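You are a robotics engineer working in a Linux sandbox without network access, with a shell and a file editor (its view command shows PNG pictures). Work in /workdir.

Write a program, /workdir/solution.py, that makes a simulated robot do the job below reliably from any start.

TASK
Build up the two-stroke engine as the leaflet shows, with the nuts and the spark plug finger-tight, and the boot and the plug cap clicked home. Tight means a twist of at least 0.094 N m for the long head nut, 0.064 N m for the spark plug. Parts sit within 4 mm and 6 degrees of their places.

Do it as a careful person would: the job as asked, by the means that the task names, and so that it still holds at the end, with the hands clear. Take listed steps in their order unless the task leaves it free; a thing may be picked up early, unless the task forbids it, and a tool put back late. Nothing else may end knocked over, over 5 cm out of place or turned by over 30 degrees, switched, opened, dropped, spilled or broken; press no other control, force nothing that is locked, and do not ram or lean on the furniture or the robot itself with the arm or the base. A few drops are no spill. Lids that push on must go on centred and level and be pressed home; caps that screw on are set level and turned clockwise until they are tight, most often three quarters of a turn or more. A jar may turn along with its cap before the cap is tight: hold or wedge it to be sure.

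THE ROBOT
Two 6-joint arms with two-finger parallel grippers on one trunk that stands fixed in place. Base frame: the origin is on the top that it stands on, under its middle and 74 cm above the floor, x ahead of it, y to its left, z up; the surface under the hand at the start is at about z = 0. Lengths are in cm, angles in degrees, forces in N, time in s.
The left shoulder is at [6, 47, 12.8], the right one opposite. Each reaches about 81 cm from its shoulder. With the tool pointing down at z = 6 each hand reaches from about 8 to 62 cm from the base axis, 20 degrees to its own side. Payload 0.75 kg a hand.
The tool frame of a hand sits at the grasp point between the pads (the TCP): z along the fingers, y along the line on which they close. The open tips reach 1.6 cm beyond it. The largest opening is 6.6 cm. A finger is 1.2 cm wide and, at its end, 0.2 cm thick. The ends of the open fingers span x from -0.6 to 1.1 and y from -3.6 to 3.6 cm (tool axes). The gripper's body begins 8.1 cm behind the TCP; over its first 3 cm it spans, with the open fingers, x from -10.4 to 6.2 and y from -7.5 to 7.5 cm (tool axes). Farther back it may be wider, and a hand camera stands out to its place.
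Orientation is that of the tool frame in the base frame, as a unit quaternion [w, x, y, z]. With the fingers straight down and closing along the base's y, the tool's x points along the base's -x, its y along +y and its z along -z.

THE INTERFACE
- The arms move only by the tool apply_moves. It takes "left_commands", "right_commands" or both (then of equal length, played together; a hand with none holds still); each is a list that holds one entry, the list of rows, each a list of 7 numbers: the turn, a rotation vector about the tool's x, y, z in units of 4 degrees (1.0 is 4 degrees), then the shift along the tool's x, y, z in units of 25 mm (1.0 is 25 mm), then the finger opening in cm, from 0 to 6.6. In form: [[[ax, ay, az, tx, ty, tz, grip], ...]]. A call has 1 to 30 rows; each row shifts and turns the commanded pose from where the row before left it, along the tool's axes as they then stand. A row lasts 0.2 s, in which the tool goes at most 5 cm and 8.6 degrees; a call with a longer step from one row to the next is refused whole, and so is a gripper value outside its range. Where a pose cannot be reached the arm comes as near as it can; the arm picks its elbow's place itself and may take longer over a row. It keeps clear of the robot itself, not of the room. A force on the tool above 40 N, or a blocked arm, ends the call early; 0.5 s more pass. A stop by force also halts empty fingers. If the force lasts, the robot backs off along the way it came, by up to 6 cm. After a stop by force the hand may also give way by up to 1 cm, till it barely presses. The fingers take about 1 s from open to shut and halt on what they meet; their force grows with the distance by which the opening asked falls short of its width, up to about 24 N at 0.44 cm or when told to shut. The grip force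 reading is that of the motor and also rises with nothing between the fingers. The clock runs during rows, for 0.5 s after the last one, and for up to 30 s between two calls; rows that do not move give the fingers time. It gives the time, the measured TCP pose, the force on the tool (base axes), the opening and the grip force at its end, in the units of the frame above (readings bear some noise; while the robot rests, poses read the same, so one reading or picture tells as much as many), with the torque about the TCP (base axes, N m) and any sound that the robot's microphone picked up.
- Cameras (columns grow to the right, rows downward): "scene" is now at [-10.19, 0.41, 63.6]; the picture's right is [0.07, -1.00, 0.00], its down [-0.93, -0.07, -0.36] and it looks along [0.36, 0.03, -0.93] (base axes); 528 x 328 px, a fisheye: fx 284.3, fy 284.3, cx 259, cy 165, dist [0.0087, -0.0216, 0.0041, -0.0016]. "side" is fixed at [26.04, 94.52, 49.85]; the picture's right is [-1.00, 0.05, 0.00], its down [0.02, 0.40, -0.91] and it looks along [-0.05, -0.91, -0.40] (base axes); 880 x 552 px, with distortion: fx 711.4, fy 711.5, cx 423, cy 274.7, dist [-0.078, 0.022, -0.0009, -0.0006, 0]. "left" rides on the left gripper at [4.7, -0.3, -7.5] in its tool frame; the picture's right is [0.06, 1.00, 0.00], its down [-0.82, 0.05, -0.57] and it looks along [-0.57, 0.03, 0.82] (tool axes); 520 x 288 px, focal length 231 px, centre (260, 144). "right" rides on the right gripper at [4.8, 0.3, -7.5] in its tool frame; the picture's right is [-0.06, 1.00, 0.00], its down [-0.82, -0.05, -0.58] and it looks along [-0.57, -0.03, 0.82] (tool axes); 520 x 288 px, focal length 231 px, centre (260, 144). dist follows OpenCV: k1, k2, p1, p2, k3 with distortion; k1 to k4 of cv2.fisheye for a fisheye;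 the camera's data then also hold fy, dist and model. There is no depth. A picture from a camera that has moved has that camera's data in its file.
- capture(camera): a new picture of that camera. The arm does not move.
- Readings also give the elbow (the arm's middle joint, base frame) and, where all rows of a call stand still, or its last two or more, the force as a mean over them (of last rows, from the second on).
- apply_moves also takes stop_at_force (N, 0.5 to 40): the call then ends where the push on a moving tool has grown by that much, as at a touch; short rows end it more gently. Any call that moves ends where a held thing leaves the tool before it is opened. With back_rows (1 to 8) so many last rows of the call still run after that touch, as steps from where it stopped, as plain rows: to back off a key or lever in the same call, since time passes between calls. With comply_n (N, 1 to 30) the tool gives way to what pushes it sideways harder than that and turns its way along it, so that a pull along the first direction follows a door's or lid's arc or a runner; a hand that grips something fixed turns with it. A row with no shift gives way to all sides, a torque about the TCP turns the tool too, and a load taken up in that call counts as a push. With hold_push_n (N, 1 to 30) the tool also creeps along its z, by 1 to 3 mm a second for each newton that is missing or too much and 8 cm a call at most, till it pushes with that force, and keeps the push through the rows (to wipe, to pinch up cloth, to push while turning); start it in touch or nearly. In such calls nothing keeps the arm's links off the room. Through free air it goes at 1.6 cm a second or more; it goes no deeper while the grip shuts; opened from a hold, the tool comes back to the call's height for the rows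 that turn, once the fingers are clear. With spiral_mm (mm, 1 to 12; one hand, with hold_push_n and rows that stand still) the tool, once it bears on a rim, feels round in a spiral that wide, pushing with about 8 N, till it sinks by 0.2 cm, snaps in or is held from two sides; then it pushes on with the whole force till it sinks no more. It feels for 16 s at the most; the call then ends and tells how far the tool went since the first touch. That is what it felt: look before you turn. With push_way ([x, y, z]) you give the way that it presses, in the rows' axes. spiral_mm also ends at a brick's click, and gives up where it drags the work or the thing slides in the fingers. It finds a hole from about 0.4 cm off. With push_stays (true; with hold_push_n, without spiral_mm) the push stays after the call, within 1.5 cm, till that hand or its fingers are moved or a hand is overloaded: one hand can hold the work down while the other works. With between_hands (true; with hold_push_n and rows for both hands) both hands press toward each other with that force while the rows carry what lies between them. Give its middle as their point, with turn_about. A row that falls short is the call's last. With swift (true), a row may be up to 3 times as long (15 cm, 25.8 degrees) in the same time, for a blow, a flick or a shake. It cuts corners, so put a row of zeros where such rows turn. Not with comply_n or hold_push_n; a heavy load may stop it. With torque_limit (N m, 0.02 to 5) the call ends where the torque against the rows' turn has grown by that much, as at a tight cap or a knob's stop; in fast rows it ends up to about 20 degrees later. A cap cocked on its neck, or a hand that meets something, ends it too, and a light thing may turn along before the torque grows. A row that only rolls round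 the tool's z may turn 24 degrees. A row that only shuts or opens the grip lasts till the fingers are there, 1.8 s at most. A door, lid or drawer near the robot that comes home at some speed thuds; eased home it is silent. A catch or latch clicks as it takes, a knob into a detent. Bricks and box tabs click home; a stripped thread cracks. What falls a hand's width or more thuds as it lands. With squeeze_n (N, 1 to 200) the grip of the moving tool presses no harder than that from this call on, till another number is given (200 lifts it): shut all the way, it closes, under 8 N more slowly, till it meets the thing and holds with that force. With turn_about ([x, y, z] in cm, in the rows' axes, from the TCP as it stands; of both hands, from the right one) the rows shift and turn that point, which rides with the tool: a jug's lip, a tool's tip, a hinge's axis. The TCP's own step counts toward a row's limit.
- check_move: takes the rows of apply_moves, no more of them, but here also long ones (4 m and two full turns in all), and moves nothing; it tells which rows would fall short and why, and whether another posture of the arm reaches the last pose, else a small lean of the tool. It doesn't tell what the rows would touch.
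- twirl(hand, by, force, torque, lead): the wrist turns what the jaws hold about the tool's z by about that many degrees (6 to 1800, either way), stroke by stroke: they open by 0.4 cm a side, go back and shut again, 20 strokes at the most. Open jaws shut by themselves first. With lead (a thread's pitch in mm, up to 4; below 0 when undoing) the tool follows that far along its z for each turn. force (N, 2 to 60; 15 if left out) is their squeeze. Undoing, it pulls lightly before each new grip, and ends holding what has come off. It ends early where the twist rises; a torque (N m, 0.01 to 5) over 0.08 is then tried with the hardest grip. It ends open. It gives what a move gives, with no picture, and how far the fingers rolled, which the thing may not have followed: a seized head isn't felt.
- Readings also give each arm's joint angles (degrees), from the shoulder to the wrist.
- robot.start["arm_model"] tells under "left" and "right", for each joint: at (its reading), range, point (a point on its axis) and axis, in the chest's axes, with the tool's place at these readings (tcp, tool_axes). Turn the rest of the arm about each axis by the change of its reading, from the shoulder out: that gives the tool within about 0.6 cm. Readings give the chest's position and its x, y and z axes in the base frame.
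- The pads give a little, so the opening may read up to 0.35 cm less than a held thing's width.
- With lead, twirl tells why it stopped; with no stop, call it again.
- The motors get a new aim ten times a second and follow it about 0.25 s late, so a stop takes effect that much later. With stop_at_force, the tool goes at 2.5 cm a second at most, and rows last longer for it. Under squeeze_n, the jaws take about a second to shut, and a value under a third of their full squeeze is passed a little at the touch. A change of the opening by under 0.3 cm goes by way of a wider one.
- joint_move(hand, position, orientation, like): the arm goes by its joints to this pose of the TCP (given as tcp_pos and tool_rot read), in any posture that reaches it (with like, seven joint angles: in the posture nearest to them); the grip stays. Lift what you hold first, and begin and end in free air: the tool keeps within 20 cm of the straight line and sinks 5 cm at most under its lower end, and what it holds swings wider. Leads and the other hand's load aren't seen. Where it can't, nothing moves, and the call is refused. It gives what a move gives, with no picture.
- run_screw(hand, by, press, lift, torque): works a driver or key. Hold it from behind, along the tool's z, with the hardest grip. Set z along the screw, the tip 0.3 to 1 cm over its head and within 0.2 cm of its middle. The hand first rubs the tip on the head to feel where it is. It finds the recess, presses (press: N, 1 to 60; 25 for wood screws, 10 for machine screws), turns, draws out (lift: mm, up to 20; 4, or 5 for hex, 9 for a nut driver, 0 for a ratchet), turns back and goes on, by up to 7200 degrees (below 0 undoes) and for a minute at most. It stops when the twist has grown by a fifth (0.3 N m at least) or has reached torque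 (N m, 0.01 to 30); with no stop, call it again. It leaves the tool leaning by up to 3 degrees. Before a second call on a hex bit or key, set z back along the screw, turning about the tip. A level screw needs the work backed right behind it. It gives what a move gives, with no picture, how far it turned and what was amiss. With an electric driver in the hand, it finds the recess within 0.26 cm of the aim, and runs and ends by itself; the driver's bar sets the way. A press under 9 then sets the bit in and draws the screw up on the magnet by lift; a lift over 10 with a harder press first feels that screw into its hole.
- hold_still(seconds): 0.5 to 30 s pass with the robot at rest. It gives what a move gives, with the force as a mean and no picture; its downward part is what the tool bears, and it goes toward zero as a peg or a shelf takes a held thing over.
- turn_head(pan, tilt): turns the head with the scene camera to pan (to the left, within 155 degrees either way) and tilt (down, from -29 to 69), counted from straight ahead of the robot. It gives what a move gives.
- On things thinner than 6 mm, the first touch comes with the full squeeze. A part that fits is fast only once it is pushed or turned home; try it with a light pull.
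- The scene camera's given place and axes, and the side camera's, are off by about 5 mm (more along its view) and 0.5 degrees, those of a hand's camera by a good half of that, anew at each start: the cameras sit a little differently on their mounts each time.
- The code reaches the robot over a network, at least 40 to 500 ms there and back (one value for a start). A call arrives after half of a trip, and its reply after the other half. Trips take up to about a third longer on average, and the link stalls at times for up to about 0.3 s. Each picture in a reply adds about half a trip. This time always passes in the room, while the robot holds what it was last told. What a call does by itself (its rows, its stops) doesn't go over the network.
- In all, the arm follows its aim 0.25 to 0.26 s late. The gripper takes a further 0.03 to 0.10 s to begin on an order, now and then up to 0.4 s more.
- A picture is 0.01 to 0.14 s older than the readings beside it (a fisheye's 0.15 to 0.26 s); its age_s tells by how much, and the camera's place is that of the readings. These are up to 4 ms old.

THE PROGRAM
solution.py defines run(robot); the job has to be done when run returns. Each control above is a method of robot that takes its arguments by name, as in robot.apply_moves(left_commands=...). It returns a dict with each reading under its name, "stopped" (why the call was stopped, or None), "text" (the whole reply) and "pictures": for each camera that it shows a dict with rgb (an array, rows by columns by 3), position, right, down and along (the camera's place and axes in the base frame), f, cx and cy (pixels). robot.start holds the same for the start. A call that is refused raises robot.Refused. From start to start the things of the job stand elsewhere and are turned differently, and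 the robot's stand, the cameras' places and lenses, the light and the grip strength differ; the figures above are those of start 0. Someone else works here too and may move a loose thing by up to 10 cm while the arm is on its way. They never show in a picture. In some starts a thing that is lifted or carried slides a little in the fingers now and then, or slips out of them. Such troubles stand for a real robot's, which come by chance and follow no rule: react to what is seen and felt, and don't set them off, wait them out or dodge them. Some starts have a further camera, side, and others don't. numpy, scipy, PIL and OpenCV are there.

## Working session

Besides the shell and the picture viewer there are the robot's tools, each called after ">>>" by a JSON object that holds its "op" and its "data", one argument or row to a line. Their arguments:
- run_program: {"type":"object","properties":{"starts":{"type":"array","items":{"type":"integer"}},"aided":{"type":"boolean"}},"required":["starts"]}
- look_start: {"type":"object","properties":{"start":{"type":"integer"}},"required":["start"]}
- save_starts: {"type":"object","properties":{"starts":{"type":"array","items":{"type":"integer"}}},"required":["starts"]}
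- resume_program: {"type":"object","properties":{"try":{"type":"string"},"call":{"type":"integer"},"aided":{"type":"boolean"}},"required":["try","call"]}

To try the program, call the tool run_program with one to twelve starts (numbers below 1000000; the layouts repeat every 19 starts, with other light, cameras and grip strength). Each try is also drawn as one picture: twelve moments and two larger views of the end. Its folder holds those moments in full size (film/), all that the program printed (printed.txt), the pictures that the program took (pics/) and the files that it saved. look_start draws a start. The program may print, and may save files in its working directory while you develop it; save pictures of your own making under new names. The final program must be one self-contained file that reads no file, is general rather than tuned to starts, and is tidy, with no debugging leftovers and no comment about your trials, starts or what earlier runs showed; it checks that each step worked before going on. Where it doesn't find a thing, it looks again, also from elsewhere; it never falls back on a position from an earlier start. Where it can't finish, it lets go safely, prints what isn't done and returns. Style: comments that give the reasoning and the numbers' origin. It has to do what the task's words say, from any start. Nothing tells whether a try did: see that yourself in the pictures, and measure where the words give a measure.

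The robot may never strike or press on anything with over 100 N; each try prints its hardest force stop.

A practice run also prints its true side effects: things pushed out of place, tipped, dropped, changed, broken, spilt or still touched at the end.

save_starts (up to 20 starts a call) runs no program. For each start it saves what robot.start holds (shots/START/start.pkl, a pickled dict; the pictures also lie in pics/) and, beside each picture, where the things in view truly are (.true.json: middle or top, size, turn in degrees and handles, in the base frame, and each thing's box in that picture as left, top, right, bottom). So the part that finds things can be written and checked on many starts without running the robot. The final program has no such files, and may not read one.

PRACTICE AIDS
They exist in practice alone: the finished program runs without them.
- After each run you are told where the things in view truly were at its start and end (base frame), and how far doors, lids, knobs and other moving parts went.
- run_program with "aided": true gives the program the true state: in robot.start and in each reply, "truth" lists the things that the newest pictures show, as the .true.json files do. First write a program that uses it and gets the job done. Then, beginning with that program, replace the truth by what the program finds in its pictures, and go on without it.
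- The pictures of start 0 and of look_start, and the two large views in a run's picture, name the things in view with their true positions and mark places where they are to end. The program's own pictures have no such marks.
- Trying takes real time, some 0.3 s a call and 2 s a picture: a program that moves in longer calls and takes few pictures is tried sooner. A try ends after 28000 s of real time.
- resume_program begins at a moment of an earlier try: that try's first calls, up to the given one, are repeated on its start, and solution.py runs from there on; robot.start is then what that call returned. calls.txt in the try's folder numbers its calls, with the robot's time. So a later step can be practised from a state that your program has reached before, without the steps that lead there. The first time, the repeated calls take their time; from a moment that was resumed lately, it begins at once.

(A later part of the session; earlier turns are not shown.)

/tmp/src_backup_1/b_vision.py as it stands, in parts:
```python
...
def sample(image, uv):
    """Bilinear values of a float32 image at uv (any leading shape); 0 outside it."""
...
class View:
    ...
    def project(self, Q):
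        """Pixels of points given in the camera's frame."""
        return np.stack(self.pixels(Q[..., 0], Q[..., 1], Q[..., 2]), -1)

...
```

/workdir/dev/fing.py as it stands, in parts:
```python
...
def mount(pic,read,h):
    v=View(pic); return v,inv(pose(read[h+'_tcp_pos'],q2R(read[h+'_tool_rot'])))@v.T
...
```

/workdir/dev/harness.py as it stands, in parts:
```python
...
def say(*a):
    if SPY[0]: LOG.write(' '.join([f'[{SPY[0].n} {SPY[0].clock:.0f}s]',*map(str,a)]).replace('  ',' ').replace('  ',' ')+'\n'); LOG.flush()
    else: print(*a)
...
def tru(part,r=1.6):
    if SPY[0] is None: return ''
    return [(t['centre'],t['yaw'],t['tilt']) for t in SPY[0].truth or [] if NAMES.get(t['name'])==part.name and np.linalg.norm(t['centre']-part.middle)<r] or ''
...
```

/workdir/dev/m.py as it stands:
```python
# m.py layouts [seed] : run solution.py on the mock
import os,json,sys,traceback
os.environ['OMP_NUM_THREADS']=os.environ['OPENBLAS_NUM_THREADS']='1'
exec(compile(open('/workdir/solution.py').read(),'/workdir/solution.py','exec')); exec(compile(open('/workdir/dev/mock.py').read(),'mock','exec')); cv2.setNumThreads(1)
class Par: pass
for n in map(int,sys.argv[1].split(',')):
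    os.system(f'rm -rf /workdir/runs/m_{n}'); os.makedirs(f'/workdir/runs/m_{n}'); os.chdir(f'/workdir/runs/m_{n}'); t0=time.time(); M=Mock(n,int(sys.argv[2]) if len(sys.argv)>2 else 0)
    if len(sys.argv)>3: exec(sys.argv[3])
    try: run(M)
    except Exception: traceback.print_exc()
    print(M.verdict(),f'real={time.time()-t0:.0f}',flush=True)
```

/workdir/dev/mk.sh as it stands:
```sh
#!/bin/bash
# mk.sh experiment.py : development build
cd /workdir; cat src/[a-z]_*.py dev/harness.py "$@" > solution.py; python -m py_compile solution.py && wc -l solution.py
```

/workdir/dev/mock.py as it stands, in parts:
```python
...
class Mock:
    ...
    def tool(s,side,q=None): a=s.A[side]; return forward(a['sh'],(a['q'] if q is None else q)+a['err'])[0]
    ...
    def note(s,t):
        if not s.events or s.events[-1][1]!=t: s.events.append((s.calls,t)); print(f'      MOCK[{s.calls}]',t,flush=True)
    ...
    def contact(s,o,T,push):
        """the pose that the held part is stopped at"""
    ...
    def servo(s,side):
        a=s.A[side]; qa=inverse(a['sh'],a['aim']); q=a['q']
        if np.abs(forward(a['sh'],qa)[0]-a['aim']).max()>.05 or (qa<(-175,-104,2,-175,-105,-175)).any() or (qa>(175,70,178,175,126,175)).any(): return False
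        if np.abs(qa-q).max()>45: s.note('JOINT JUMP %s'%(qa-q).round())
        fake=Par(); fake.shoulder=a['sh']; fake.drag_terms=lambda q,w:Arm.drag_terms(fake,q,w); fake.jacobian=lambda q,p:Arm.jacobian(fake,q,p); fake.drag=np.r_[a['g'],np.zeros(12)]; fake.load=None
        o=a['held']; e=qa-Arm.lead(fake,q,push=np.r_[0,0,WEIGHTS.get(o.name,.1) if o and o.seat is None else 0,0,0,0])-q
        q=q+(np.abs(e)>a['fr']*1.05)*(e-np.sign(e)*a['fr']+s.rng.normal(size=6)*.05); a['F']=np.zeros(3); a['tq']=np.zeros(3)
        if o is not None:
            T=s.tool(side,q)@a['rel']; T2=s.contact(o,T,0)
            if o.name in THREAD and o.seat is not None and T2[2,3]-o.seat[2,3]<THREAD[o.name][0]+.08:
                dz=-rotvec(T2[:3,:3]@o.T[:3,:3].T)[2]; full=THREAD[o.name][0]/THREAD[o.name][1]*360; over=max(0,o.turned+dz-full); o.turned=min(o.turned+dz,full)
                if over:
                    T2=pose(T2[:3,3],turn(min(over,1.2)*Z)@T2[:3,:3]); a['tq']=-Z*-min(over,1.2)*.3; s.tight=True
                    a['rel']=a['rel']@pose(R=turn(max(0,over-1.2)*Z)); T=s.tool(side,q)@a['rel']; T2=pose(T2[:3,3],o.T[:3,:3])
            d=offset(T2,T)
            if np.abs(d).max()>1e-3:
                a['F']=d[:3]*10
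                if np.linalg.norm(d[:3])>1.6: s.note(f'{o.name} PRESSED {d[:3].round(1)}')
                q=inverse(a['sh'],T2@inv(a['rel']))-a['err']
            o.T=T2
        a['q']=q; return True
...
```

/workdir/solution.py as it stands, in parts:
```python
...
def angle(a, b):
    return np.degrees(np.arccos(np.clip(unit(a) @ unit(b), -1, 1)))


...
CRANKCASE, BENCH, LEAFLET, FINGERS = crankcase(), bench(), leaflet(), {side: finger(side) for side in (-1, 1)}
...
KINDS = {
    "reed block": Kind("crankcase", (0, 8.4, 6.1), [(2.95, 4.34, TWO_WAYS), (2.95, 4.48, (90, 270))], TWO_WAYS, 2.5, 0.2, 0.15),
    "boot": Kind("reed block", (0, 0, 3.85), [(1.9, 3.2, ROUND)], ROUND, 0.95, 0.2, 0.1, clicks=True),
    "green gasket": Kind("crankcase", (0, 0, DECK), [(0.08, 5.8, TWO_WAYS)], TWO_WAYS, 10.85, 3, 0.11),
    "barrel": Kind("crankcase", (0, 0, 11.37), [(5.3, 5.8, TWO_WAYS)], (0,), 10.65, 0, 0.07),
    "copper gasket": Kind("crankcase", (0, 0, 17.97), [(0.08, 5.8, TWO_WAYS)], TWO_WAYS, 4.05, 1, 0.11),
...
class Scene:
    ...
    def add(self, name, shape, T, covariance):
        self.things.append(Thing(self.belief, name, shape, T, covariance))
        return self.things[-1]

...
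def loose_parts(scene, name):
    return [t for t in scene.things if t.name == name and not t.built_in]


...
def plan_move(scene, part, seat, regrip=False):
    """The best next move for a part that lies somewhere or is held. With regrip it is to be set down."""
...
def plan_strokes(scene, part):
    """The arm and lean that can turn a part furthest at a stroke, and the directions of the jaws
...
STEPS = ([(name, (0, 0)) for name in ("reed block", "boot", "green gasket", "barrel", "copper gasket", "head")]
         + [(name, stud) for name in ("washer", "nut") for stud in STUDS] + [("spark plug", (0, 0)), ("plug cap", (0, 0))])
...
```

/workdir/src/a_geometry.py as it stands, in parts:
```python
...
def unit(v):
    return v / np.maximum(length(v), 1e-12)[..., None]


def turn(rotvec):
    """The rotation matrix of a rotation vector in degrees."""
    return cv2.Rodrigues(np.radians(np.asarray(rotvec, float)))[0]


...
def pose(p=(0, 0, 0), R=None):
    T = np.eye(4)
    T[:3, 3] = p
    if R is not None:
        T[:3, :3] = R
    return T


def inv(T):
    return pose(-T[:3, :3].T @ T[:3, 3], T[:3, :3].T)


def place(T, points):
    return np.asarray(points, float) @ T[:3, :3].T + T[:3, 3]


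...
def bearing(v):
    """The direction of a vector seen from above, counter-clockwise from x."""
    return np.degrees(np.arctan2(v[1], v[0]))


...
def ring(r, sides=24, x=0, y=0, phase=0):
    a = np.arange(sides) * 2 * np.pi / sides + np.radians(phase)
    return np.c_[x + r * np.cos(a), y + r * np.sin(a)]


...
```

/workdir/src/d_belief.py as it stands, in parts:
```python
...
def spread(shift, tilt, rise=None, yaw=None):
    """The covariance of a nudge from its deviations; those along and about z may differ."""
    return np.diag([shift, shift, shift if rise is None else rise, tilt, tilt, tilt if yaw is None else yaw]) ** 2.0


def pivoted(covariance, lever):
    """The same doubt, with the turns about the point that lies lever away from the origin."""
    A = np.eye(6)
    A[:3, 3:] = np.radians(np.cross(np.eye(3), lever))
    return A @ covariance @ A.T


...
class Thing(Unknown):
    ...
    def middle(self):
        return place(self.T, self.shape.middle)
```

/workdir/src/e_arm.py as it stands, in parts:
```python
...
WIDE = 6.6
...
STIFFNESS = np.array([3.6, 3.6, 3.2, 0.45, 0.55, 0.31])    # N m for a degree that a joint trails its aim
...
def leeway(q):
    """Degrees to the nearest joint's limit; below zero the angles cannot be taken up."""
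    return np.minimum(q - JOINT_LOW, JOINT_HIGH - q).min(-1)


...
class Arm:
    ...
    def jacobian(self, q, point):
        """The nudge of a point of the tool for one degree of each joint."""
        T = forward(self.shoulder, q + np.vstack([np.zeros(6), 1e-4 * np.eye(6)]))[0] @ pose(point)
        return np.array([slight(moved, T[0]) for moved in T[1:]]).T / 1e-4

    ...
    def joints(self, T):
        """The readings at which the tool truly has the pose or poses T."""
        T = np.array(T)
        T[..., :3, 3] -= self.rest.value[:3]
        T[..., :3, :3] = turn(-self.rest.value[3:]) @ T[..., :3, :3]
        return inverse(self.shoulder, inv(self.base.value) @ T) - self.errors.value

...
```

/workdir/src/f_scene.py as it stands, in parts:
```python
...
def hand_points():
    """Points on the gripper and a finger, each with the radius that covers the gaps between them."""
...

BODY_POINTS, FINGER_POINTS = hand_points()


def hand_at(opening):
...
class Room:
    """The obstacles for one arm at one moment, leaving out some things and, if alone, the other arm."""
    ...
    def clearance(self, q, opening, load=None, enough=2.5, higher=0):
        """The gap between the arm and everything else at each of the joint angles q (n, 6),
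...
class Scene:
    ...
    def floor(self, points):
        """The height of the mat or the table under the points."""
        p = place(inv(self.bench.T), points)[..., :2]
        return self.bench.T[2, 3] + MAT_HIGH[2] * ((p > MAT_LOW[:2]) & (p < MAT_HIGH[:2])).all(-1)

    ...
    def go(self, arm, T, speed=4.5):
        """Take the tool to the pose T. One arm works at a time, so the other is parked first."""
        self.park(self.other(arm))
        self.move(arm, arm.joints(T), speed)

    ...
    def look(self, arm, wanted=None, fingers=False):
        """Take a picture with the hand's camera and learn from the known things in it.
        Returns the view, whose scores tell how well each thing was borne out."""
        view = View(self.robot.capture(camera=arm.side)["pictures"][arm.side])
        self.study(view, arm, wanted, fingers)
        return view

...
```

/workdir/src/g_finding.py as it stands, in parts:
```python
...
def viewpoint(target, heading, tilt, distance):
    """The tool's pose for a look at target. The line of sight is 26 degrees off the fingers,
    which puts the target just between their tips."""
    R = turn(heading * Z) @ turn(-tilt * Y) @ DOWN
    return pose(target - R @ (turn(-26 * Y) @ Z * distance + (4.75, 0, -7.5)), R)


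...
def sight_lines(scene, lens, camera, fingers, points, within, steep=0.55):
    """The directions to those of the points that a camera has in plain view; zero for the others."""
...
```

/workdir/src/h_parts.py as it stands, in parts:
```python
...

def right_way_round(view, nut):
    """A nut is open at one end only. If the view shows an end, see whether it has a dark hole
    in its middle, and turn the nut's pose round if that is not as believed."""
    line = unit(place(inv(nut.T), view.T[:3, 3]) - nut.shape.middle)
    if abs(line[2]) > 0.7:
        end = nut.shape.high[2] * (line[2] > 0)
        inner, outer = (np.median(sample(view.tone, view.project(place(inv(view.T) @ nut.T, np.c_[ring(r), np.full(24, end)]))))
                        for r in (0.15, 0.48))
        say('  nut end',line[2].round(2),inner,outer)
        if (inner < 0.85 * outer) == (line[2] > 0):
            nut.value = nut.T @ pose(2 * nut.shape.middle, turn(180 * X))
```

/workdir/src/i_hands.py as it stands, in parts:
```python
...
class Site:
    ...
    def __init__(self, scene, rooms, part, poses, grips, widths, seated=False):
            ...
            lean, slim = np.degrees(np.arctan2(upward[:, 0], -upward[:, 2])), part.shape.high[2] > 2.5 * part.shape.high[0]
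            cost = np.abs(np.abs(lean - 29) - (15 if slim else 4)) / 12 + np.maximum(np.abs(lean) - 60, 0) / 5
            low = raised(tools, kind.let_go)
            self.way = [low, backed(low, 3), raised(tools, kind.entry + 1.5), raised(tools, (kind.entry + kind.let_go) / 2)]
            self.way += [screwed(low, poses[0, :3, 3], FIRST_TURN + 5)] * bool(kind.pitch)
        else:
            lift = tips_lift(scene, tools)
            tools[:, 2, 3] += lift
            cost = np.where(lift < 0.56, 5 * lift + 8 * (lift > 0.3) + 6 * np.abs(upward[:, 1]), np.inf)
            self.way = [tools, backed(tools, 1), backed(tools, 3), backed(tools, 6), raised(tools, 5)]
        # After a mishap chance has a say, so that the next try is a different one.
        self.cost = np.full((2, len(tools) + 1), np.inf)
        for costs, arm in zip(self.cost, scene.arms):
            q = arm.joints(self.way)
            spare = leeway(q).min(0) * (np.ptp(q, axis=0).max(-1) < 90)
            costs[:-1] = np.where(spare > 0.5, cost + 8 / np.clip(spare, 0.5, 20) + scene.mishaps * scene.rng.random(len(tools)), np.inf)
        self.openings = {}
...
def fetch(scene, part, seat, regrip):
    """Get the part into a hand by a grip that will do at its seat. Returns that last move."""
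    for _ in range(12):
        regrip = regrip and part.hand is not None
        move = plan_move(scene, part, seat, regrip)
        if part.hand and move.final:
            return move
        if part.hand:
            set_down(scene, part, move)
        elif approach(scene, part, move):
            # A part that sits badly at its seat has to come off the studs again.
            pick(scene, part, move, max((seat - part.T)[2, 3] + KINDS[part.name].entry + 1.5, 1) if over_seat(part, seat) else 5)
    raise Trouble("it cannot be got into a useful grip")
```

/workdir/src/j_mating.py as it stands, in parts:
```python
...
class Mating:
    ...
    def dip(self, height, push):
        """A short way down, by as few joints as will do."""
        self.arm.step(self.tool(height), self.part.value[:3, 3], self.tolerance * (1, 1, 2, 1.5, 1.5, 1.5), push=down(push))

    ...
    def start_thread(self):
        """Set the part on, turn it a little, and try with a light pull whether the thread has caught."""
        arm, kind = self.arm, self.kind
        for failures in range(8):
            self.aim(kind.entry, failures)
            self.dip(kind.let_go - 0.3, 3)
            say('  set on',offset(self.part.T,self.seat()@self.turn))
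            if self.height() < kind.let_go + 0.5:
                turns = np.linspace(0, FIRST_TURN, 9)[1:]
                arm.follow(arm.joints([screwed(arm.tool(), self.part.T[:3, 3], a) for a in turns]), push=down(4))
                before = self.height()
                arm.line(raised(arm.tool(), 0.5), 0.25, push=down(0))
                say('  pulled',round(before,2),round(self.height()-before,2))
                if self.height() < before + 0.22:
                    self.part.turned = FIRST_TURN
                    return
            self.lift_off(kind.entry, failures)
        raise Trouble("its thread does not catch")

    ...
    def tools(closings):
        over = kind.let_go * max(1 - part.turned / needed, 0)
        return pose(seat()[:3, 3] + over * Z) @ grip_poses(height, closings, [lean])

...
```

```bash
cd /workdir; grep -n "===== nut" runs/m_5/log.txt; awk '/===== nut/{f=1} f' runs/m_5/log.txt | head -110 | cut -c1-120 | grep -v checkpoint
```

```text
212:[305 596s] ===== nut (2.1, 2.5)
241:[352 730s] ===== nut (-2.1, -2.5)
351:[542 1202s] ===== nut (2.1, -2.5)
470:[753 1696s] ===== nut (-2.1, 2.5)
[305 596s] ===== nut (2.1, 2.5)
[305 596s] plan nut left [np.float64(4.5)] lean 15 final True 2.49 2.59 
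[308 609s] make_out nut 0.76 [38.71 0.27 2.1 ] 
[310 612s] make_out nut 0.75 [38.72 0.28 2.07] 
[310 612s] nut end 0.99 15.0701065 15.097347
[313 617s] width 1.44 26 of 1.49 [-0.01 0.01 -0.04 0.09 0.1 -0.13]
[315 620s] in hand 0.76 [38.7 0.3 7.01] 0.5 w 1.44
[315 620s] plan nut left [np.float64(0.5)] lean 15 final True None 2.74 
[317 626s] in hand 0.66 [31.89 9.34 24.69] 0.1 w 1.44
[319 628s] in hand 0.56 [31.9 9.36 23.68] 0.1 w 1.44
[320 630s] aim 0 [ 0.01 -0.02 0.05 0.18 0.02 -0.16]
[321 632s] set on [ 0.01 0.01 0.59 1.87 0.63 -1.64]
[323 636s] pulled 0.58 0.0
[327 642s] make_out nut 0.59 [31.92 9.37 23.01] 
[327 642s] seated [0. 0.02 0.59] 0.1 
[327 642s] screw nut left 0 -160 -490
[332 652s] turn True True 298 338 w 1.25 T [-0.03706852578483642, 0.015336057230189364, 0.05042946465091533] 
[334 662s] turn True True 300 638 w 1.24 T [-0.006143838897933622, 0.02714151260685492, -0.002225553575123482] 
[336 672s] turn True True 300 938 w 1.24 T [-0.017607783080205625, 0.007519449242901032, 0.02262761059645583] 
[338 682s] turn True True 300 1238 w 1.24 T [-0.0019260420665589393, 0.01934900682414961, 0.018615981865033934] 
[340 692s] turn True True 300 1538 w 1.25 T [-0.009033259252447625, 0.006331701191318647, -0.022996670289930295] 
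[342 701s] turn True True 300 1838 w 1.24 T [-0.013054635715329995, -0.0026447360332585716, 0.00929552000753208] 
[344 710s] turn True True 172 2010 w 1.24 T [0.002428697758171564, -0.031127644153634608, 0.004112828064366572] 
[345 716s] turn False True 128 2138 w 1.24 T [-0.004955130276667428, 0.0007241081152657529, -0.011468409837357368] 
[347 724s] turn False False 23 2161 w 1.25 T [-0.00709844745979191, 0.033201496293447534, 0.3554771293208807] 
[348 725s] turn False False 1 2162 w 1.25 T [-0.015028140354582052, -0.0030476237783101214, 0.3655141776361075] 
[352 730s] make_out nut 0.59 [31.93 9.36 22.4 ] 
[352 730s] tight 2162 [ 0.01 0.02 -0.02] 
[352 730s] ===== nut (-2.1, -2.5)
[352 730s] plan nut right [np.float64(2.5)] lean 45 final True 2.49 2.79 
[356 741s] make_out nut 0.63 [ 31.15 -33.04 1.15] 
[358 744s] make_out nut 0.66 [ 31.16 -33.04 1.15] 
[358 744s] nut end 0.94 14.556163 14.557619
[361 749s] width 1.44 26 of 1.49 [-0.01 0.02 0.01 0.17 0.12 -0.02]
[363 752s] in hand 0.67 [ 31.14 -33.03 6.08] 0.4 w 1.44
[363 752s] plan nut right [np.float64(0.5)] lean 45 final True None 2.74 
[366 763s] in hand 0.53 [27.6 4.4 24.76] 0.0 w 1.44
[368 765s] in hand 0.54 [27.74 4.31 23.77] 0.3 w 1.44
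[369 767s] aim 0 [ 0.01 0.02 0. -0.33 0.22 -0.17]
[370 769s] set on [-0.14 -0.21 0.77 -1.58 1.52 -0.94]
[372 773s] pulled 0.77 0.5
[375 782s] in hand 0.54 [27.68 4.32 23.63] 0.3 w 1.44
[375 782s] aim 1 [-0.02 -0.02 0.12 0.13 -0.29 -0.17]
[376 784s] set on [-0.15 -0.19 0.77 -1.41 0.81 -0.67]
[378 788s] pulled 0.77 0.57
[381 797s] in hand 0.54 [27.69 4.32 23.55] 0.2 w 1.44
[381 797s] aim 2 [-0.02 0.01 0.03 -0.16 -0.02 -0.07]
[382 799s] set on [-0.12 -0.22 0.77 -1.83 0.76 -0.05]
[384 803s] pulled 0.76 0.43
[387 812s] in hand 0.54 [27.68 4.31 23.67] 0.0 w 1.44
[388 814s] aim 3 [-0.01 0.01 0.03 0.01 0.1 0.06]
[389 815s] set on [-0.09 -0.17 0.77 -1.57 1.01 -0.5 ]
[391 820s] pulled 0.75 0.56
[394 828s] in hand 0.53 [27.74 4.43 23.58] 0.1 w 1.44
[395 830s] aim 4 [ 0.01 -0. -0.02 -0.25 0.2 -0.16]
[396 832s] set on [-0.23 -0.18 0.77 -1.42 1.47 -0.43]
[398 837s] pulled 0.76 0.49
[401 845s] in hand 0.55 [27.58 4.35 23.58] 0.4 w 1.44
[402 847s] aim 5 [ 0. 0.02 0.19 0.01 -0.3 0.4 ]
[403 848s] set on [-0.02 -0.27 0.75 -1.27 1.02 -0.96]
[405 853s] pulled 0.75 0.52
[408 861s] in hand 0.53 [27.83 4.29 23.61] 0.2 w 1.44
[409 863s] aim 6 [ 0.01 -0.02 0.1 -0.14 0.06 -0.36]
[410 865s] set on [-0.16 -0.02 0.75 -1.4 1.38 -0.49]
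[412 870s] pulled 0.75 0.49
[415 878s] in hand 0.54 [27.64 4.53 23.61] 0.5 w 1.44
[416 880s] aim 7 [-0.01 0.01 -0.08 -0.08 0.14 0.45]
[417 882s] set on [-0.22 -0.39 0.76 -1.66 0.91 -0.6 ]
[419 887s] pulled 0.76 0.54
[422 895s] in hand 0.52 [27.63 4.16 23.65] 0.3 w 1.44
[422 895s] MISHAP Trouble('its thread does not catch') ['build_in', 'run', 'start_thread']
[424 898s] plan nut right [np.float64(0.8)] lean 45 final True None 2.74 
[427 907s] in hand 0.64 [27.73 4.36 24.68] 0.1 w 1.44
[429 909s] in hand 0.68 [27.74 4.37 23.67] 0.1 w 1.44
[430 911s] aim 0 [ 0.01 0. 0.03 0.04 -0.12 0.19]
[431 913s] set on [ 0.16 -0.18 0.74 -1.81 0.25 1.19]
[433 918s] pulled 0.75 0.5
[436 925s] in hand 0.68 [27.73 4.34 23.61] 0.1 w 1.44
[436 925s] aim 1 [ 0.02 0.01 0.08 0.07 -0.05 0.14]
[437 927s] set on [ 0.23 -0.16 0.74 -1.75 0.08 1.24]
[439 932s] pulled 0.76 0.56
[442 940s] in hand 0.67 [27.64 4.34 23.6 ] 0.3 w 1.44
[443 942s] aim 2 [ 0.01 -0.02 -0.01 -0.24 -0.41 -0.03]
[444 944s] set on [ 0.19 -0.22 0.75 -2.14 -0. 1.03]
[446 949s] pulled 0.76 0.5
[449 957s] in hand 0.67 [27.59 4.33 23.67] 0.1 w 1.44
[450 959s] aim 3 [-0.01 0. 0.01 -0.21 -0.14 0.33]
[451 960s] set on [ 0.25 -0.06 0.77 -1.83 -0.09 1.16]
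[453 965s] pulled 0.77 0.51
[456 973s] in hand 0.67 [27.75 4.4 23.62] 0.1 w 1.44
[457 975s] aim 4 [ 0. 0.02 0.08 0.19 0.03 -0.26]
[458 976s] set on [ 0.08 -0.17 0.76 -1.64 0.17 1.33]
[460 981s] pulled 0.75 0.53
[463 989s] in hand 0.67 [27.58 4.32 23.59] 0.2 w 1.44
[464 991s] aim 5 [ 0. 0.02 0.1 -0.56 -0.71 0.6 ]
[465 993s] set on [ 0.3 -0.23 0.74 -2.38 -0.48 1.2 ]
[467 998s] pulled 0.75 0.48
[470 1005s] in hand 0.68 [27.81 4.27 23.54] 0.2 w 1.44
[471 1007s] aim 6 [-0.01 0. -0.01 0.76 0.84 -0.62]
[472 1009s] set on [ 0.17 0.04 0.75 -0.93 0.89 1.1 ]
[474 1014s] pulled 0.75 0.52
[477 1022s] in hand 0.67 [27.72 4.47 23.6 ] 0.2 w 1.44
[478 1024s] aim 7 [ 0.03 -0.01 -0.04 -0.46 -0.4 2.2 ]
[479 1025s] set on [ 0.12 -0.35 0.75 -2.32 -0.05 2.31]
[481 1030s] pulled 0.76 0.55
[483 1037s] in hand 0.67 [27.55 4.2 23.56] 0.1 w 1.44
[483 1037s] MISHAP Trouble('its thread does not catch') ['build_in', 'run', 'start_thread']
[485 1040s] plan nut right [np.float64(11.7)] lean 45 final False None 3.84 (array([14., -5., -0.]), 0)
[488 1052s] in hand 0.71 [14.05 -5.05 5.11] 0.1 w 1.44
```

```bash
cd /workdir; python - <<'EOF'
s=open('dev/mock.py').read()
s=s.replace("WEIGHTS.get(o.name,.1) if o and o.seat is None else 0","WEIGHTS.get(o.name,.1) if o else 0")
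s=s.replace("""            T=s.tool(side,q)@a['rel']; T2=s.contact(o,T,0)
""","""            T=s.tool(side,q)@a['rel']; seat0,click0=o.seat,o.click; T2=s.contact(o,T,0); dz=(T2-T)[2,3]
            if abs(dz)>.02 and o.click==click0:
                J=Arm.jacobian(fake,q,a['rel'][:3,3]); dq=J[2]/STIFFNESS; q=q+dq*dz/(J[2]@dq); o.seat=seat0
                T=s.tool(side,q)@a['rel']; T2=s.contact(o,pose(-dz*Z)@T,0); a['F']=10*dz*Z
                if abs(dz)>2.2: s.note(f'{o.name} PRESSED {dz:.1f}')
""")
open('dev/mock.py','w').write(s)
s=open('src/j_mating.py').read()
s=s.replace("self.dip(kind.let_go - 0.3, 3)","self.dip(kind.let_go - 0.15, 0)")
open('src/j_mating.py','w').write(s)
EOF
dev/mk.sh; (timeout 570 python dev/m.py 10 > /tmp/m10.txt 2>&1 &) ; timeout 570 python dev/m.py 3 > /tmp/m3.txt 2>&1; sleep 5; tail -n 25 /tmp/m10.txt /tmp/m3.txt | cut -c1-250
```

```text
2267 solution.py
==> /tmp/m10.txt <==
The engine is built up.
calls 612 clock 1358.6
layout 10: DONE t=1359 calls=613 pics=131 events=[] real=327

==> /tmp/m3.txt <==
      MOCK[515] TOUCH right hand head
      MOCK[515] TOUCH right hand washer
      MOCK[515] TOUCH right hand head
      MOCK[515] TOUCH right hand washer
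      MOCK[515] TOUCH right hand head
      MOCK[515] TOUCH right hand washer
      MOCK[515] TOUCH right hand head
      MOCK[515] TOUCH right hand washer
      MOCK[515] TOUCH right hand head
      MOCK[522] TOUCH right hand washer
nut: its thread does not catch
nut: its thread does not catch
nut: no grip can be found
      MOCK[619] TOUCH right hand head
      MOCK[619] TOUCH right hand washer
      MOCK[619] TOUCH right hand head
      MOCK[619] TOUCH right hand washer
nut: its thread does not catch
nut: no grip can be found
nut: its thread does not catch
nut: no grip can be found
nut: its thread does not catch
Stopped, because the nut could not be built in. Not built in: nut, spark plug, plug cap.
calls 789 clock 1758.2
layout 3: NOT ['nut', 'spark plug', 'plug cap'] t=1758 calls=790 pics=163 events=[(481, 'TOUCH right hand washer'), (481, 'TOUCH right hand head'), (481, 'TOUCH right hand washer'), (515, 'TOUCH right hand head'), (515, 'TOUCH right hand washer'), (5
```

```bash
cd /workdir; grep -E "plan|MISHAP|=====|stock|seed|nut end|set down" runs/m_10/log.txt | cut -c1-150 | head -90; echo; awk '/===== nut/{f=1} f' runs/m_3/log.txt | grep -v -E "turn True|checkpoint" | sed -n 55,120p | cut -c1-150
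```

```text
[47 106s] seed barrel [46.8 33.02 3.73] tilt 10 5 fill 1.00 score 0.43 False
[47 106s] seed head [ 41.95 -18.26 2.31] tilt 0 5 fill 1.00 score 0.32 False
[47 106s] seed reed block [20.53 16.72 2.66] tilt 49 5 fill 0.94 score 0.42 False
[47 106s] seed plug cap [ 18.07 -20.37 3.58] tilt 0 5 fill 0.92 score 0.75 False
[47 106s] seed boot [43.24 10.34 2.51] tilt 0 5 fill 1.00 score 0.62 False
[47 106s] seed spark plug [ 12.77 -13.27 0.81] tilt 95 5 fill 0.97 score 0.33 False
[47 106s] seed nut [18.55 8.63 2.07] tilt 1 5 fill 1.00 score 0.46 False
[47 106s] seed nut [ 33.87 -32.64 2.03] tilt 0 5 fill 0.91 score 0.40 False
[47 106s] seed nut [ 37.56 -32.57 2.06] tilt 1 5 fill 0.88 score 0.39 False
[47 106s] seed nut [ 19.9 -35.96 2.06] tilt 0 5 fill 0.64 score 0.33 False
[60 134s] seed reed block [20.53 16.74 2.64] tilt 49 5 fill 0.92 score 0.46 True
[60 134s] seed spark plug [ 12.75 -13.28 0.79] tilt 96 5 fill 0.71 score 0.32 True
[60 134s] seed nut [ 19.9 -35.95 2.08] tilt 2 5 fill 0.68 score 0.49 True
[60 134s] checkpoint stock
[60 134s] stock bench [30.74 1.76 1.69] 0
[60 134s] stock crankcase [29.74 1.75 11.48] 0
[60 134s] stock leaflet [59.11 1.29 13.15] 0
[60 134s] stock green gasket [23.68 31.75 1.97] 0
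[60 134s] stock copper gasket [35.19 31.77 2.02] 0
[60 134s] stock washer [ 22.24 -15.76 1.95] 0
[60 134s] stock washer [ 22.26 -20.76 1.94] 0
[60 134s] stock washer [ 22.25 -25.77 1.94] 0
[60 134s] stock washer [ 22.28 -30.76 1.95] 0
[60 134s] stock barrel [46.81 32.93 3.74] 9
[60 134s] stock head [ 41.95 -18.26 2.31] 0
[60 134s] stock plug cap [ 18.07 -20.37 3.54] 0
[60 134s] stock boot [43.24 10.34 2.51] 0
[60 134s] stock nut [18.54 8.64 1.98] 2
[60 134s] stock nut [ 33.87 -32.65 2.08] 1
[60 134s] stock nut [ 37.56 -32.57 2.06] 1
[60 134s] stock reed block [20.53 16.74 2.64] 49
[60 134s] stock spark plug [ 12.75 -13.28 0.79] 96
[60 134s] stock nut [ 19.9 -35.95 2.08] 2
[60 134s] ===== reed block (0, 0)
[60 134s] plan reed block left [np.float64(0.8)] lean 25 final True 6.6 5.64 
[71 159s] plan reed block left [np.float64(1.2)] lean 25 final True None 5.6 
[82 179s] ===== boot (0, 0)
[82 179s] plan boot left [np.float64(0.8)] lean 25 final True 5.6 4.5 
[91 195s] plan boot left [np.float64(0.4)] lean 25 final True None 4.44 
[104 220s] ===== green gasket (0, 0)
[104 220s] plan green gasket left [np.float64(3.4)] lean 35 final True 6.6 6.6 
[113 236s] plan green gasket left [np.float64(0.6)] lean 36 final True None 6.6 
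[129 268s] ===== barrel (0, 0)
[129 268s] plan barrel left [np.float64(1.0)] lean 25 final True 6.6 6.6 
[138 286s] plan barrel left [np.float64(0.4)] lean 25 final True None 6.6 
[156 324s] ===== copper gasket (0, 0)
[156 324s] plan copper gasket left [np.float64(2.0)] lean 20 final True 6.6 6.6 
[165 341s] plan copper gasket left [np.float64(0.8)] lean 20 final True None 6.6 
[177 365s] ===== head (0, 0)
[177 365s] plan head right [np.float64(3.3)] lean 25 final True 6.6 6.6 
[187 388s] plan head right [np.float64(0.4)] lean 25 final True None 6.6 
[200 411s] ===== washer (2.1, 2.5)
[200 411s] plan washer right [np.float64(3.4)] lean 25 final True 3.8899999999999997 2.79 
[209 428s] plan washer right [np.float64(1.4)] lean 25 final True None 2.69 
[220 448s] ===== washer (-2.1, -2.5)
[220 448s] plan washer right [np.float64(4.0)] lean 25 final True 3.8899999999999997 2.79 
[229 466s] plan washer right [np.float64(2.0)] lean 25 final True None 2.69 
[240 486s] ===== washer (2.1, -2.5)
[240 486s] plan washer right [np.float64(3.2)] lean 25 final True 2.49 2.79 
[250 506s] plan washer right [np.float64(1.2)] lean 25 final True None 2.69 
[261 528s] ===== washer (-2.1, 2.5)
[261 528s] plan washer right [np.float64(3.4)] lean 35 final True 3.8899999999999997 2.79 
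[271 549s] plan washer right [np.float64(0.5)] lean 35 final True None 2.69 
[282 572s] ===== nut (2.1, 2.5)
[282 572s] plan nut left [np.float64(1.8)] lean 15 final True 3.69 2.79 
[287 587s] nut end 0.99 14.44276 14.462561
[292 596s] plan nut left [np.float64(0.5)] lean 14 final True None 2.55 
[348 720s] ===== nut (-2.1, -2.5)
[348 720s] plan nut right [np.float64(1.9)] lean 15 final True 3.69 2.79 
[354 734s] nut end 0.99 14.787923 14.766434
[359 742s] plan nut right [np.float64(0.8)] lean 16 final True None 2.59 
[417 867s] ===== nut (2.1, -2.5)
[417 867s] plan nut right [np.float64(2.5)] lean 15 final True 3.69 2.79 
[422 877s] nut end 0.99 14.60598 14.597474
[427 886s] plan nut right [np.float64(1.3)] lean 16 final True None 2.55 
[483 1029s] ===== nut (-2.1, 2.5)
[483 1029s] plan nut right [np.float64(2.5)] lean 45 final True 3.8899999999999997 2.29 
[488 1040s] nut end 0.94 15.087658 15.073437
[493 1048s] plan nut right [np.float64(0.5)] lean 45 final True None 2.24 
[531 1170s] ===== spark plug (0, 0)
[531 1170s] plan spark plug right [np.float64(11.3)] lean -60 final True 3.48 2.38 
[542 1194s] plan spark plug right [np.float64(6.6)] lean -60 final True None 2.3200000000000003 
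[586 1301s] ===== plug cap (0, 0)
[586 1301s] plan plug cap right [np.float64(0.9)] lean 45 final True 4.24 3.14 
[597 1324s] plan plug cap right [np.float64(0.5)] lean 45 final True None 3.09 

[413 910s] pulled 0.56 0.01
[417 915s] make_out nut 0.41 [35.93 -5.14 23.02] 
[417 915s] seated [-0.04 -0.02 0.6 ] 0.1 
[417 915s] screw nut right -15 -145 -290
[455 1010s] turn False True 49 2059 w 1.25 T [-0.04019694994774995, 0.015555875988380728, 0.001108241555626232] 
[457 1018s] turn False False 96 2155 w 1.25 T [0.007017914650613587, 0.0224699794230438, 0.22489089043352709] 
[459 1022s] turn False False 1 2156 w 1.25 T [0.07009258133185144, 0.034784384763608144, 0.3431989590555501] 
[463 1026s] make_out nut 0.49 [35.95 -5.12 22.42] 
[463 1026s] tight 2156 [-0.02 0.01 -0. ] 
[463 1026s] ===== nut (-2.1, 2.5)
[463 1026s] plan nut right [np.float64(12.6), inf] lean 80 final True 2.29 2.29 
[466 1032s]  jumped nut 0.52 0.57 [-0. 0.09 -0.1 -4.92 -2.42 -0.64]
[466 1032s] make_out nut 0.57 [ 49.77 -15.77 0.8 ] 
[468 1035s] make_out nut 0.56 [ 49.74 -15.76 0.72] 
[471 1040s] width 1.25 26 of 1.29 [-0.03 0.01 -0.02 -0.01 -0.02 0. ]
[473 1044s] in hand 0.57 [ 49.73 -15.78 5.71] 90.9 w 1.25
[473 1044s] plan nut right [np.float64(7.2)] lean 79 final True None 2.55 
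[476 1055s] in hand 0.47 [31.73 -0.17 24.75] 0.2 w 1.25
[478 1057s] in hand 0.47 [31.74 -0.14 23.72] 0.2 w 1.25
[479 1059s] aim 0 [ 0.01 -0. 0.05 0.02 0.3 -0. ]
[480 1061s] set on [ 0.01 -0.01 0.39 -0.39 0.77 -0.12]
[482 1065s] pulled -0.91 0.51
[485 1074s] in hand 0.48 [31.71 -0.17 23.62] 0.2 w 1.25
[485 1074s] aim 1 [-0.02 -0.02 0.12 0.12 0.15 0.29]
[486 1076s] set on [ 0.01 -0.01 0.57 -0.32 0.76 -0.01]
[488 1080s] pulled -0.72 0.45
[491 1089s] in hand 0.47 [31.69 -0.13 23.6 ] 0.3 w 1.25
[492 1091s] aim 2 [-0.03 -0.02 0.02 -0.34 0.29 0.04]
[493 1092s] set on [-0.01 -0.02 0.53 -0.7 0.83 -0.02]
[495 1097s] pulled -0.74 0.52
[498 1105s] in hand 0.46 [31.74 -0.2 23.6 ] 0.1 w 1.25
[499 1107s] aim 3 [-0.03 0.01 -0.06 -0.18 -0.16 0.94]
[500 1109s] set on [ 0.04 0.05 0.47 -0.38 0.54 0.33]
[502 1114s] pulled -0.77 0.47
[505 1122s] in hand 0.46 [31.75 -0.09 23.61] 0.1 w 1.25
[506 1124s] aim 4 [-0. 0.01 -0. 0.48 -0.67 0.24]
[507 1125s] set on [-0.08 -0.02 0.61 0.34 -0.02 0.34]
[509 1130s] pulled -0.62 0.45
[512 1138s] in hand 0.47 [31.68 -0.18 23.61] 0.3 w 1.25
[513 1140s] aim 5 [ 0.01 -0.01 0.02 0.35 -0.6 0.45]
[514 1142s] set on [ 0.12 -0.1 0.36 0.05 -0.08 -0.24]
[516 1147s] pulled -0.89 0.48
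[519 1155s] in hand 0.47 [31.84 -0.25 23.57] 0.3 w 1.25
[520 1157s] aim 6 [ 0.01 -0.01 0.01 -0.07 -0.02 -0.28]
[521 1158s] set on [-0.06 0.13 0.48 -0.14 0.51 0.29]
[523 1163s] pulled -0.68 0.48
[526 1171s] in hand 0.46 [31.68 0.03 23.58] 0.3 w 1.25
[527 1173s] aim 7 [-0. 0.01 0.01 -0.37 0.48 1.34]
[528 1175s] set on [-0.08 -0.19 0.6 -0.41 1.22 0.16]
[530 1180s] pulled -0.64 0.48
[533 1188s] in hand 0.46 [31.61 -0.31 23.66] 0.3 w 1.25
[533 1188s] MISHAP Trouble('its thread does not catch') ['build_in', 'run', 'start_thread']
[535 1191s] plan nut right [np.float64(7.5)] lean 80 final True None 2.55 
[537 1193s] in hand 0.46 [31.7 -0.12 24.66] 0.1 w 1.25
[539 1195s] in hand 0.45 [31.72 -0.15 23.68] 0.2 w 1.25
[540 1197s] aim 0 [ 0.01 0.01 0.07 -0.08 -0.12 -0.04]
[541 1199s] set on [-0.01 -0.03 0.49 -0.2 0.47 -0.18]
[543 1203s] pulled -0.77 0.49
[546 1212s] in hand 0.46 [31.7 -0.14 23.61] 0.3 w 1.25
[546 1212s] aim 1 [-0.01 0. 0.11 -0.06 -0.23 0.01]
[547 1214s] set on [ 0.02 0.01 0.51 -0.17 0.67 -0.4 ]
[549 1218s] pulled -0.74 0.5
[552 1227s] in hand 0.46 [31.76 -0.18 23.59] 0.5 w 1.25
[552 1227s] aim 2 [ 0.03 0. 0.08 0.49 0.06 -0.27]
[553 1229s] set on [ 0.01 -0.04 0.5 -0.04 0.11 0.03]
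[555 1233s] pulled -0.73 0.52
```

```bash
cd /workdir; python - <<'EOF'
s=open('src/h_parts.py').read()
old=s[s.index("def right_way_round"):]
new='''def right_way_round(view, nut):
    """A nut is open at one end only. If the view shows an end, see whether it has a dark hole
    in its middle, and turn the nut's pose round if that is not as believed."""
    line = unit(place(inv(nut.T), view.T[:3, 3]) - nut.shape.middle)
    if abs(line[2]) > 0.5:
        end = nut.shape.high[2] * (line[2] > 0)
        inner, outer = (np.median(sample(view.tone, view.project(place(inv(view.T) @ nut.T, np.c_[ring(r), np.full(24, end)]))))
                        for r in (0.15, 0.48))
        say('  nut end',line[2].round(2),inner,outer)
        if (inner < 0.85 * outer) == (line[2] > 0):
            nut.value = nut.T @ pose(2 * nut.shape.middle, turn(180 * X))


def look_into(scene, nut):
    """Look at one end of a lying nut, from as low and as straight on as an arm can."""
    rooms = [Room(scene, arm, alone=True) for arm in scene.arms]
    for (aside, tilt), distance, end, room in itertools.product(
            ((0, 30), (20, 30), (-20, 30), (0, 15), (35, 35), (-35, 35), (0, -75)), (16, 23), (0, 180), rooms):
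        arm, T = room.arm, viewpoint(nut.middle, bearing(nut.T[:, 2]) + end + aside, tilt, distance)
        q = arm.joints(T)
        if (leeway(q) > 3 and room.clearance(q[None], WIDE)[0] > 1.5
                and sight_lines(scene, arm.lens, T @ arm.mount.value, [], nut.middle[None], 30, 0).any()):
            arm.grip = WIDE
            scene.go(arm, T)
            view = scene.look(arm, {nut: pivoted(spread(0.3, 3, 0.1, 8), nut.T[:3, :3] @ nut.shape.middle)})
            say('  look_into',view.scores[nut],nut.middle,nut.T[:3,2],tru(nut))
            if view.scores[nut] > 0.25:
                return right_way_round(view, nut)
'''
s=s.replace(old,new)
open('src/h_parts.py','w').write(s)
s=open('src/i_hands.py').read()
s=s.replace('''    for _ in range(12):
        regrip =''','''    if part.name == "nut" and not part.hand and abs(part.T[2, 2]) < 0.7:
        look_into(scene, part)
    for _ in range(12):
        regrip =''')
s=s.replace('''            cost = np.where(lift < 0.56, 5 * lift''','''            body = (tools[:, 2] @ np.c_[BODY_CORNERS, np.ones(len(BODY_CORNERS))].T).min(1) - scene.floor(tools[:, :3, 3])
            cost = np.where((lift < 0.56) & (body > 0.3), 5 * lift''')
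open('src/i_hands.py','w').write(s)
s=open('src/f_scene.py').read()
s=s.replace('''BODY_POINTS, FINGER_POINTS = hand_points()
''','''BODY_POINTS, FINGER_POINTS = hand_points()
BODY_CORNERS = BODY_POINTS[ConvexHull(BODY_POINTS[:, :3]).vertices, :3]
''')
open('src/f_scene.py','w').write(s)
EOF
dev/mk.sh; (timeout 570 python dev/m.py 1 > /tmp/m10.txt 2>&1 &) ; timeout 570 python dev/m.py 3 > /tmp/m3.txt 2>&1; sleep 5; tail -n 15 /tmp/m10.txt /tmp/m3.txt | cut -c1-250;  grep -hE "plan|MISHAP|look_into|nut end|set down" runs/m_3/log.txt | tail -22;  grep -hE "plan|MISHAP|look_into|nut end|set down" runs/m_1/log.txt | head -12
```

```text
2288 solution.py
==> /tmp/m10.txt <==
barrel: not enough values to unpack (expected 2, got 0)
barrel: not enough values to unpack (expected 2, got 0)
barrel: not enough values to unpack (expected 2, got 0)
barrel: not enough values to unpack (expected 2, got 0)
barrel: not enough values to unpack (expected 2, got 0)
barrel: not enough values to unpack (expected 2, got 0)
barrel: not enough values to unpack (expected 2, got 0)
barrel: not enough values to unpack (expected 2, got 0)
Stopped, because the barrel could not be built in. Not built in: barrel, copper gasket, head, washer, washer, washer, washer, nut, nut, nut, nut, spark plug, plug cap.
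calls 144 clock 281.7
layout 1: NOT ['washer', 'washer', 'washer', 'washer', 'barrel', 'copper gasket', 'head', 'nut', 'nut', 'nut', 'nut', 'spark plug', 'plug cap'] t=282 calls=145 pics=41 events=[] real=96

==> /tmp/m3.txt <==
The engine is built up.
calls 608 clock 1375.2
layout 3: DONE t=1375 calls=609 pics=133 events=[] real=302
[241 472s] plan washer right [np.float64(3.2)] lean 25 final True 3.8899999999999997 2.79 
[250 490s] plan washer right [np.float64(1.2)] lean 25 final True None 2.6799999999999997 
[261 511s] plan washer right [np.float64(4.0)] lean 25 final True 2.49 2.79 
[270 530s] plan washer right [np.float64(2.0)] lean 25 final True None 2.69 
[281 552s] plan nut right [np.float64(2.5)] lean 45 final True 3.8899999999999997 2.59 
[285 561s] nut end 0.94 14.228452 14.210171
[290 570s] plan nut right [np.float64(0.5)] lean 45 final True None 2.74 
[348 741s] plan nut right [np.float64(1.7)] lean 15 final True 3.8899999999999997 2.59 
[353 752s] nut end 0.99 15.103041 15.070076
[358 760s] plan nut right [np.float64(0.5)] lean 15 final True None 2.74 
[395 871s] plan nut right [np.float64(1.9)] lean 15 final True 3.8899999999999997 2.79 
[400 882s] nut end 0.99 14.370388 14.353802
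[405 891s] plan nut right [np.float64(0.7)] lean 15 final True None 2.73 
[466 1035s] look_into 0.5694774848458285 [ 49.76 -15.77 0.72] [ 1. -0.01 0.05] 
[466 1035s] nut end -0.75 9.892288 9.948474
[466 1035s] plan nut right [np.float64(5.8)] lean 45 final True 2.29 2.79 
[470 1042s] nut end 0.9 10.979531 10.928078
[475 1051s] plan nut right [np.float64(0.6)] lean 46 final True None 2.06 
[532 1198s] plan spark plug right [np.float64(0.9)] lean 45 final True 3.48 2.38 
[542 1217s] plan spark plug right [np.float64(0.5)] lean 45 final True None 2.33 
[583 1323s] plan plug cap right [np.float64(0.9)] lean 45 final True 4.24 3.14 
[593 1342s] plan plug cap right [np.float64(0.5)] lean 45 final True None 3.09 
[57 125s] plan reed block left [np.float64(17.1), inf] lean -90 final True 6.6 5.64 
[66 141s] plan reed block left [np.float64(16.7), inf] lean -90 final True None 5.6 
[78 164s] plan boot left [np.float64(0.8)] lean 25 final True 5.6 4.5 
[87 182s] plan boot left [np.float64(0.4)] lean 25 final True None 4.44 
[99 202s] plan green gasket left [np.float64(2.6)] lean 35 final True 6.6 6.6 
[108 219s] plan green gasket left [np.float64(0.6)] lean 35 final True None 6.6 
[124 252s] MISHAP ValueError('not enough values to unpack (expected 2, got 0)') Traceback (most recent call last):
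 move = plan_move(scene, part, seat, regrip)
 File "/workdir/solution.py", line 1782, in plan_move
[127 257s] MISHAP ValueError('not enough values to unpack (expected 2, got 0)') Traceback (most recent call last):
 move = plan_move(scene, part, seat, regrip)
 File "/workdir/solution.py", line 1782, in plan_move
```

```bash
cd /workdir; cat > dev/tp.py <<'EOF'
# tp.py layouts [seed]: the planner alone, on true poses
import os,json,sys,traceback
os.environ['OMP_NUM_THREADS']=os.environ['OPENBLAS_NUM_THREADS']='1'
exec(compile(open('/workdir/solution.py').read(),'/workdir/solution.py','exec')); exec(compile(open('/workdir/dev/mock.py').read(),'mock','exec')); cv2.setNumThreads(1)
class Par: pass
def true_scene(M):
    sc=Scene(M); sc.margin=1.5
    sc.bench=sc.add('bench',BENCH,M.E,spread(.01,.01)); sc.crankcase=sc.add('crankcase',CRANKCASE,M.E,spread(.01,.01)); sc.add('leaflet',LEAFLET,M.fixed[2].T,spread(.01,.01))
    for o in M.parts: sc.add(o.name,o.shape,o.T,spread(.01,.01))
    for arm in sc.arms: arm.errors.value=M.A[arm.side]['err']; arm.q=arm.joints(arm.parking)
    return sc
if __name__=='__main__':
  for n in map(int,sys.argv[1].split(',')):
    M=Mock(n,int(sys.argv[2]) if len(sys.argv)>2 else 0,render=False); sc=true_scene(M); out=[]; t0=time.time(); L=[]
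    say=lambda *a:L.append(a)
    for name,stud in STEPS:
        kind=KINDS[name]; base=next(t for t in sc.things if t.name==kind.on); seat=pose(place(base.T,np.add(kind.seat,(*stud,0))),M.E[:3,:3]); part=loose_parts(sc,name)[0]
        for k in range(4):
            try: m=plan_move(sc,part,seat)
            except Exception as e: out.append(f'{name} at {part.middle} FAIL {e!r}'); break
            a=L[-1]
            if a[3][0]>8 or not m.final: out.append(f'{name} at {part.middle} tilt {angle(part.T[:3,2],Z):.0f} '+' '.join(map(str,[a[2],list(map(float,a[3])),*a[4:7],a[-1]])))
            part.value=m.goal
            if m.final: break
        part.value=seat; part.built_in=True
        if kind.pitch:
            try: s=plan_strokes(sc,part); out+=[f'{name} {stud} strokes {s[0].side} {s[1:]}']*bool(s[2]-s[3]<150 or abs(s[1])>22)
            except Exception as e: out.append(f'{name} strokes FAIL {e!r}')
    print('layout',n,f'{time.time()-t0:.0f}s',*out,sep='\n   ',flush=True)
EOF
(python dev/tp.py 0,1,2,3,4,5,6,7,8,9 > /tmp/a.txt 2>&1 &); python dev/tp.py 10,11,12,13,14,15,16,17,18 > /tmp/b.txt 2>&1; sleep 20; cat /tmp/a.txt /tmp/b.txt | paste -sd' ' | sed 's/layout/\nlayout/g; s/    */ | /g'
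```

```text
layout | 0 | 18s | head at [ 33.9 -17.1 | 2.3] FAIL Trouble('no grip can be found') 
layout | 1 | 19s | reed block at [27. | 49.9 | 2.36] tilt 136 left [17.1, inf] lean -90 final True | barrel at [44.7  17. | 4.01] FAIL ValueError('not enough values to unpack (expected 2, got 0)') | nut (-2.1, -2.5) strokes right (-8, np.int64(-140), np.int64(-270)) | nut (2.1, -2.5) strokes right (-22, np.int64(-140), np.int64(-280)) | spark plug (0, 0) strokes left (-15, np.int64(-265), np.int64(-400)) 
layout | 2 | 32s | nut at [10.1 | 1.3 | 2.04] FAIL Trouble('no grip can be found') 
layout | 3 | 18s | nut (2.1, 2.5) strokes right (-30, np.int64(-150), np.int64(-275)) | nut (2.1, -2.5) strokes right (-8, np.int64(-150), np.int64(-280)) | nut (-2.1, 2.5) strokes right (-22, np.int64(-140), np.int64(-280)) | spark plug (0, 0) strokes right (-15, np.int64(-155), np.int64(-275)) 
layout | 4 | 15s 
layout | 5 | 17s 
layout | 6 | 17s | nut (2.1, -2.5) strokes left (-15, np.int64(-265), np.int64(-385)) | spark plug (0, 0) strokes left (-30, np.int64(-235), np.int64(-415)) 
layout | 7 | 23s | nut (2.1, -2.5) strokes right (-15, np.int64(-145), np.int64(-270)) | spark plug (0, 0) strokes left (-15, np.int64(-265), np.int64(-400)) 
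layout | 8 | 17s | nut (2.1, -2.5) strokes left (-22, np.int64(-255), np.int64(-395)) | spark plug (0, 0) strokes left (-30, np.int64(-235), np.int64(-415)) 
layout | 10 | 18s | nut (2.1, -2.5) strokes right (-15, np.int64(-150), np.int64(-270)) | spark plug at [ 12.5  -13.5 | 0.77] tilt 96 right [14.4, 13.6] lean -65 final False (array([ 38. , -17. , | 0.9]), 0) | spark plug (0, 0) strokes left (-15, np.int64(-265), np.int64(-400)) 
layout | 11 | 13s | nut (2.1, -2.5) strokes left (-15, np.int64(-265), np.int64(-385)) | spark plug (0, 0) strokes left (-30, np.int64(-235), np.int64(-415)) 
layout | 12 | 17s | nut (-2.1, -2.5) strokes right (-8, np.int64(-135), np.int64(-275)) | nut (2.1, -2.5) strokes right (-15, np.int64(-150), np.int64(-270)) | spark plug (0, 0) strokes left (-15, np.int64(-265), np.int64(-400)) 
layout | 13 | 21s | nut at [20.6  -9.1 | 0.75] tilt 90 right [17.0, 73.0] lean 90 final True | nut (2.1, -2.5) strokes left (-15, np.int64(-265), np.int64(-385)) | spark plug at [ 54.7  -22.8 | 0.85] tilt 95 right [22.7, inf] lean -90 final True | spark plug (0, 0) strokes left (-30, np.int64(-235), np.int64(-415)) 
layout | 14 | 17s | head at [ 46.1 -23.2 | 2.3] tilt 0 right [10.7] lean -35 final True | nut (2.1, -2.5) strokes left (-22, np.int64(-255), np.int64(-395)) | spark plug (0, 0) strokes left (-30, np.int64(-235), np.int64(-415)) 
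layout | 15 | 17s | nut (2.1, -2.5) strokes left (-15, np.int64(-265), np.int64(-385)) | spark plug (0, 0) strokes left (-30, np.int64(-235), np.int64(-415)) 
layout | 16 | 19s | reed block at [42.4 | 3.8 | 2.11] tilt 72 left [9.4] lean 60 final True  
layout | 17 | 21s | reed block at [51.4 | 9. | 2.11] tilt 72 left [18.5, 11.4] lean -90 final False (array([32.  , 44.85,  0.15]), 50) | nut (2.1, 2.5) strokes right (-30, np.int64(-150), np.int64(-275)) | nut (2.1, -2.5) strokes right (-8, np.int64(-150), np.int64(-285)) | nut (-2.1, 2.5) strokes right (-22, np.int64(-140), np.int64(-280)) | spark plug (0, 0) strokes right (-15, np.int64(-155), np.int64(-275)) 
layout | 18 | 21s | nut (2.1, 2.5) strokes left (-30, np.int64(-240), np.int64(-420)) | nut (2.1, -2.5) strokes right (-15, np.int64(-150), np.int64(-270)) | spark plug (0, 0) strokes left (-15, np.int64(-270), np.int64(-400))
```

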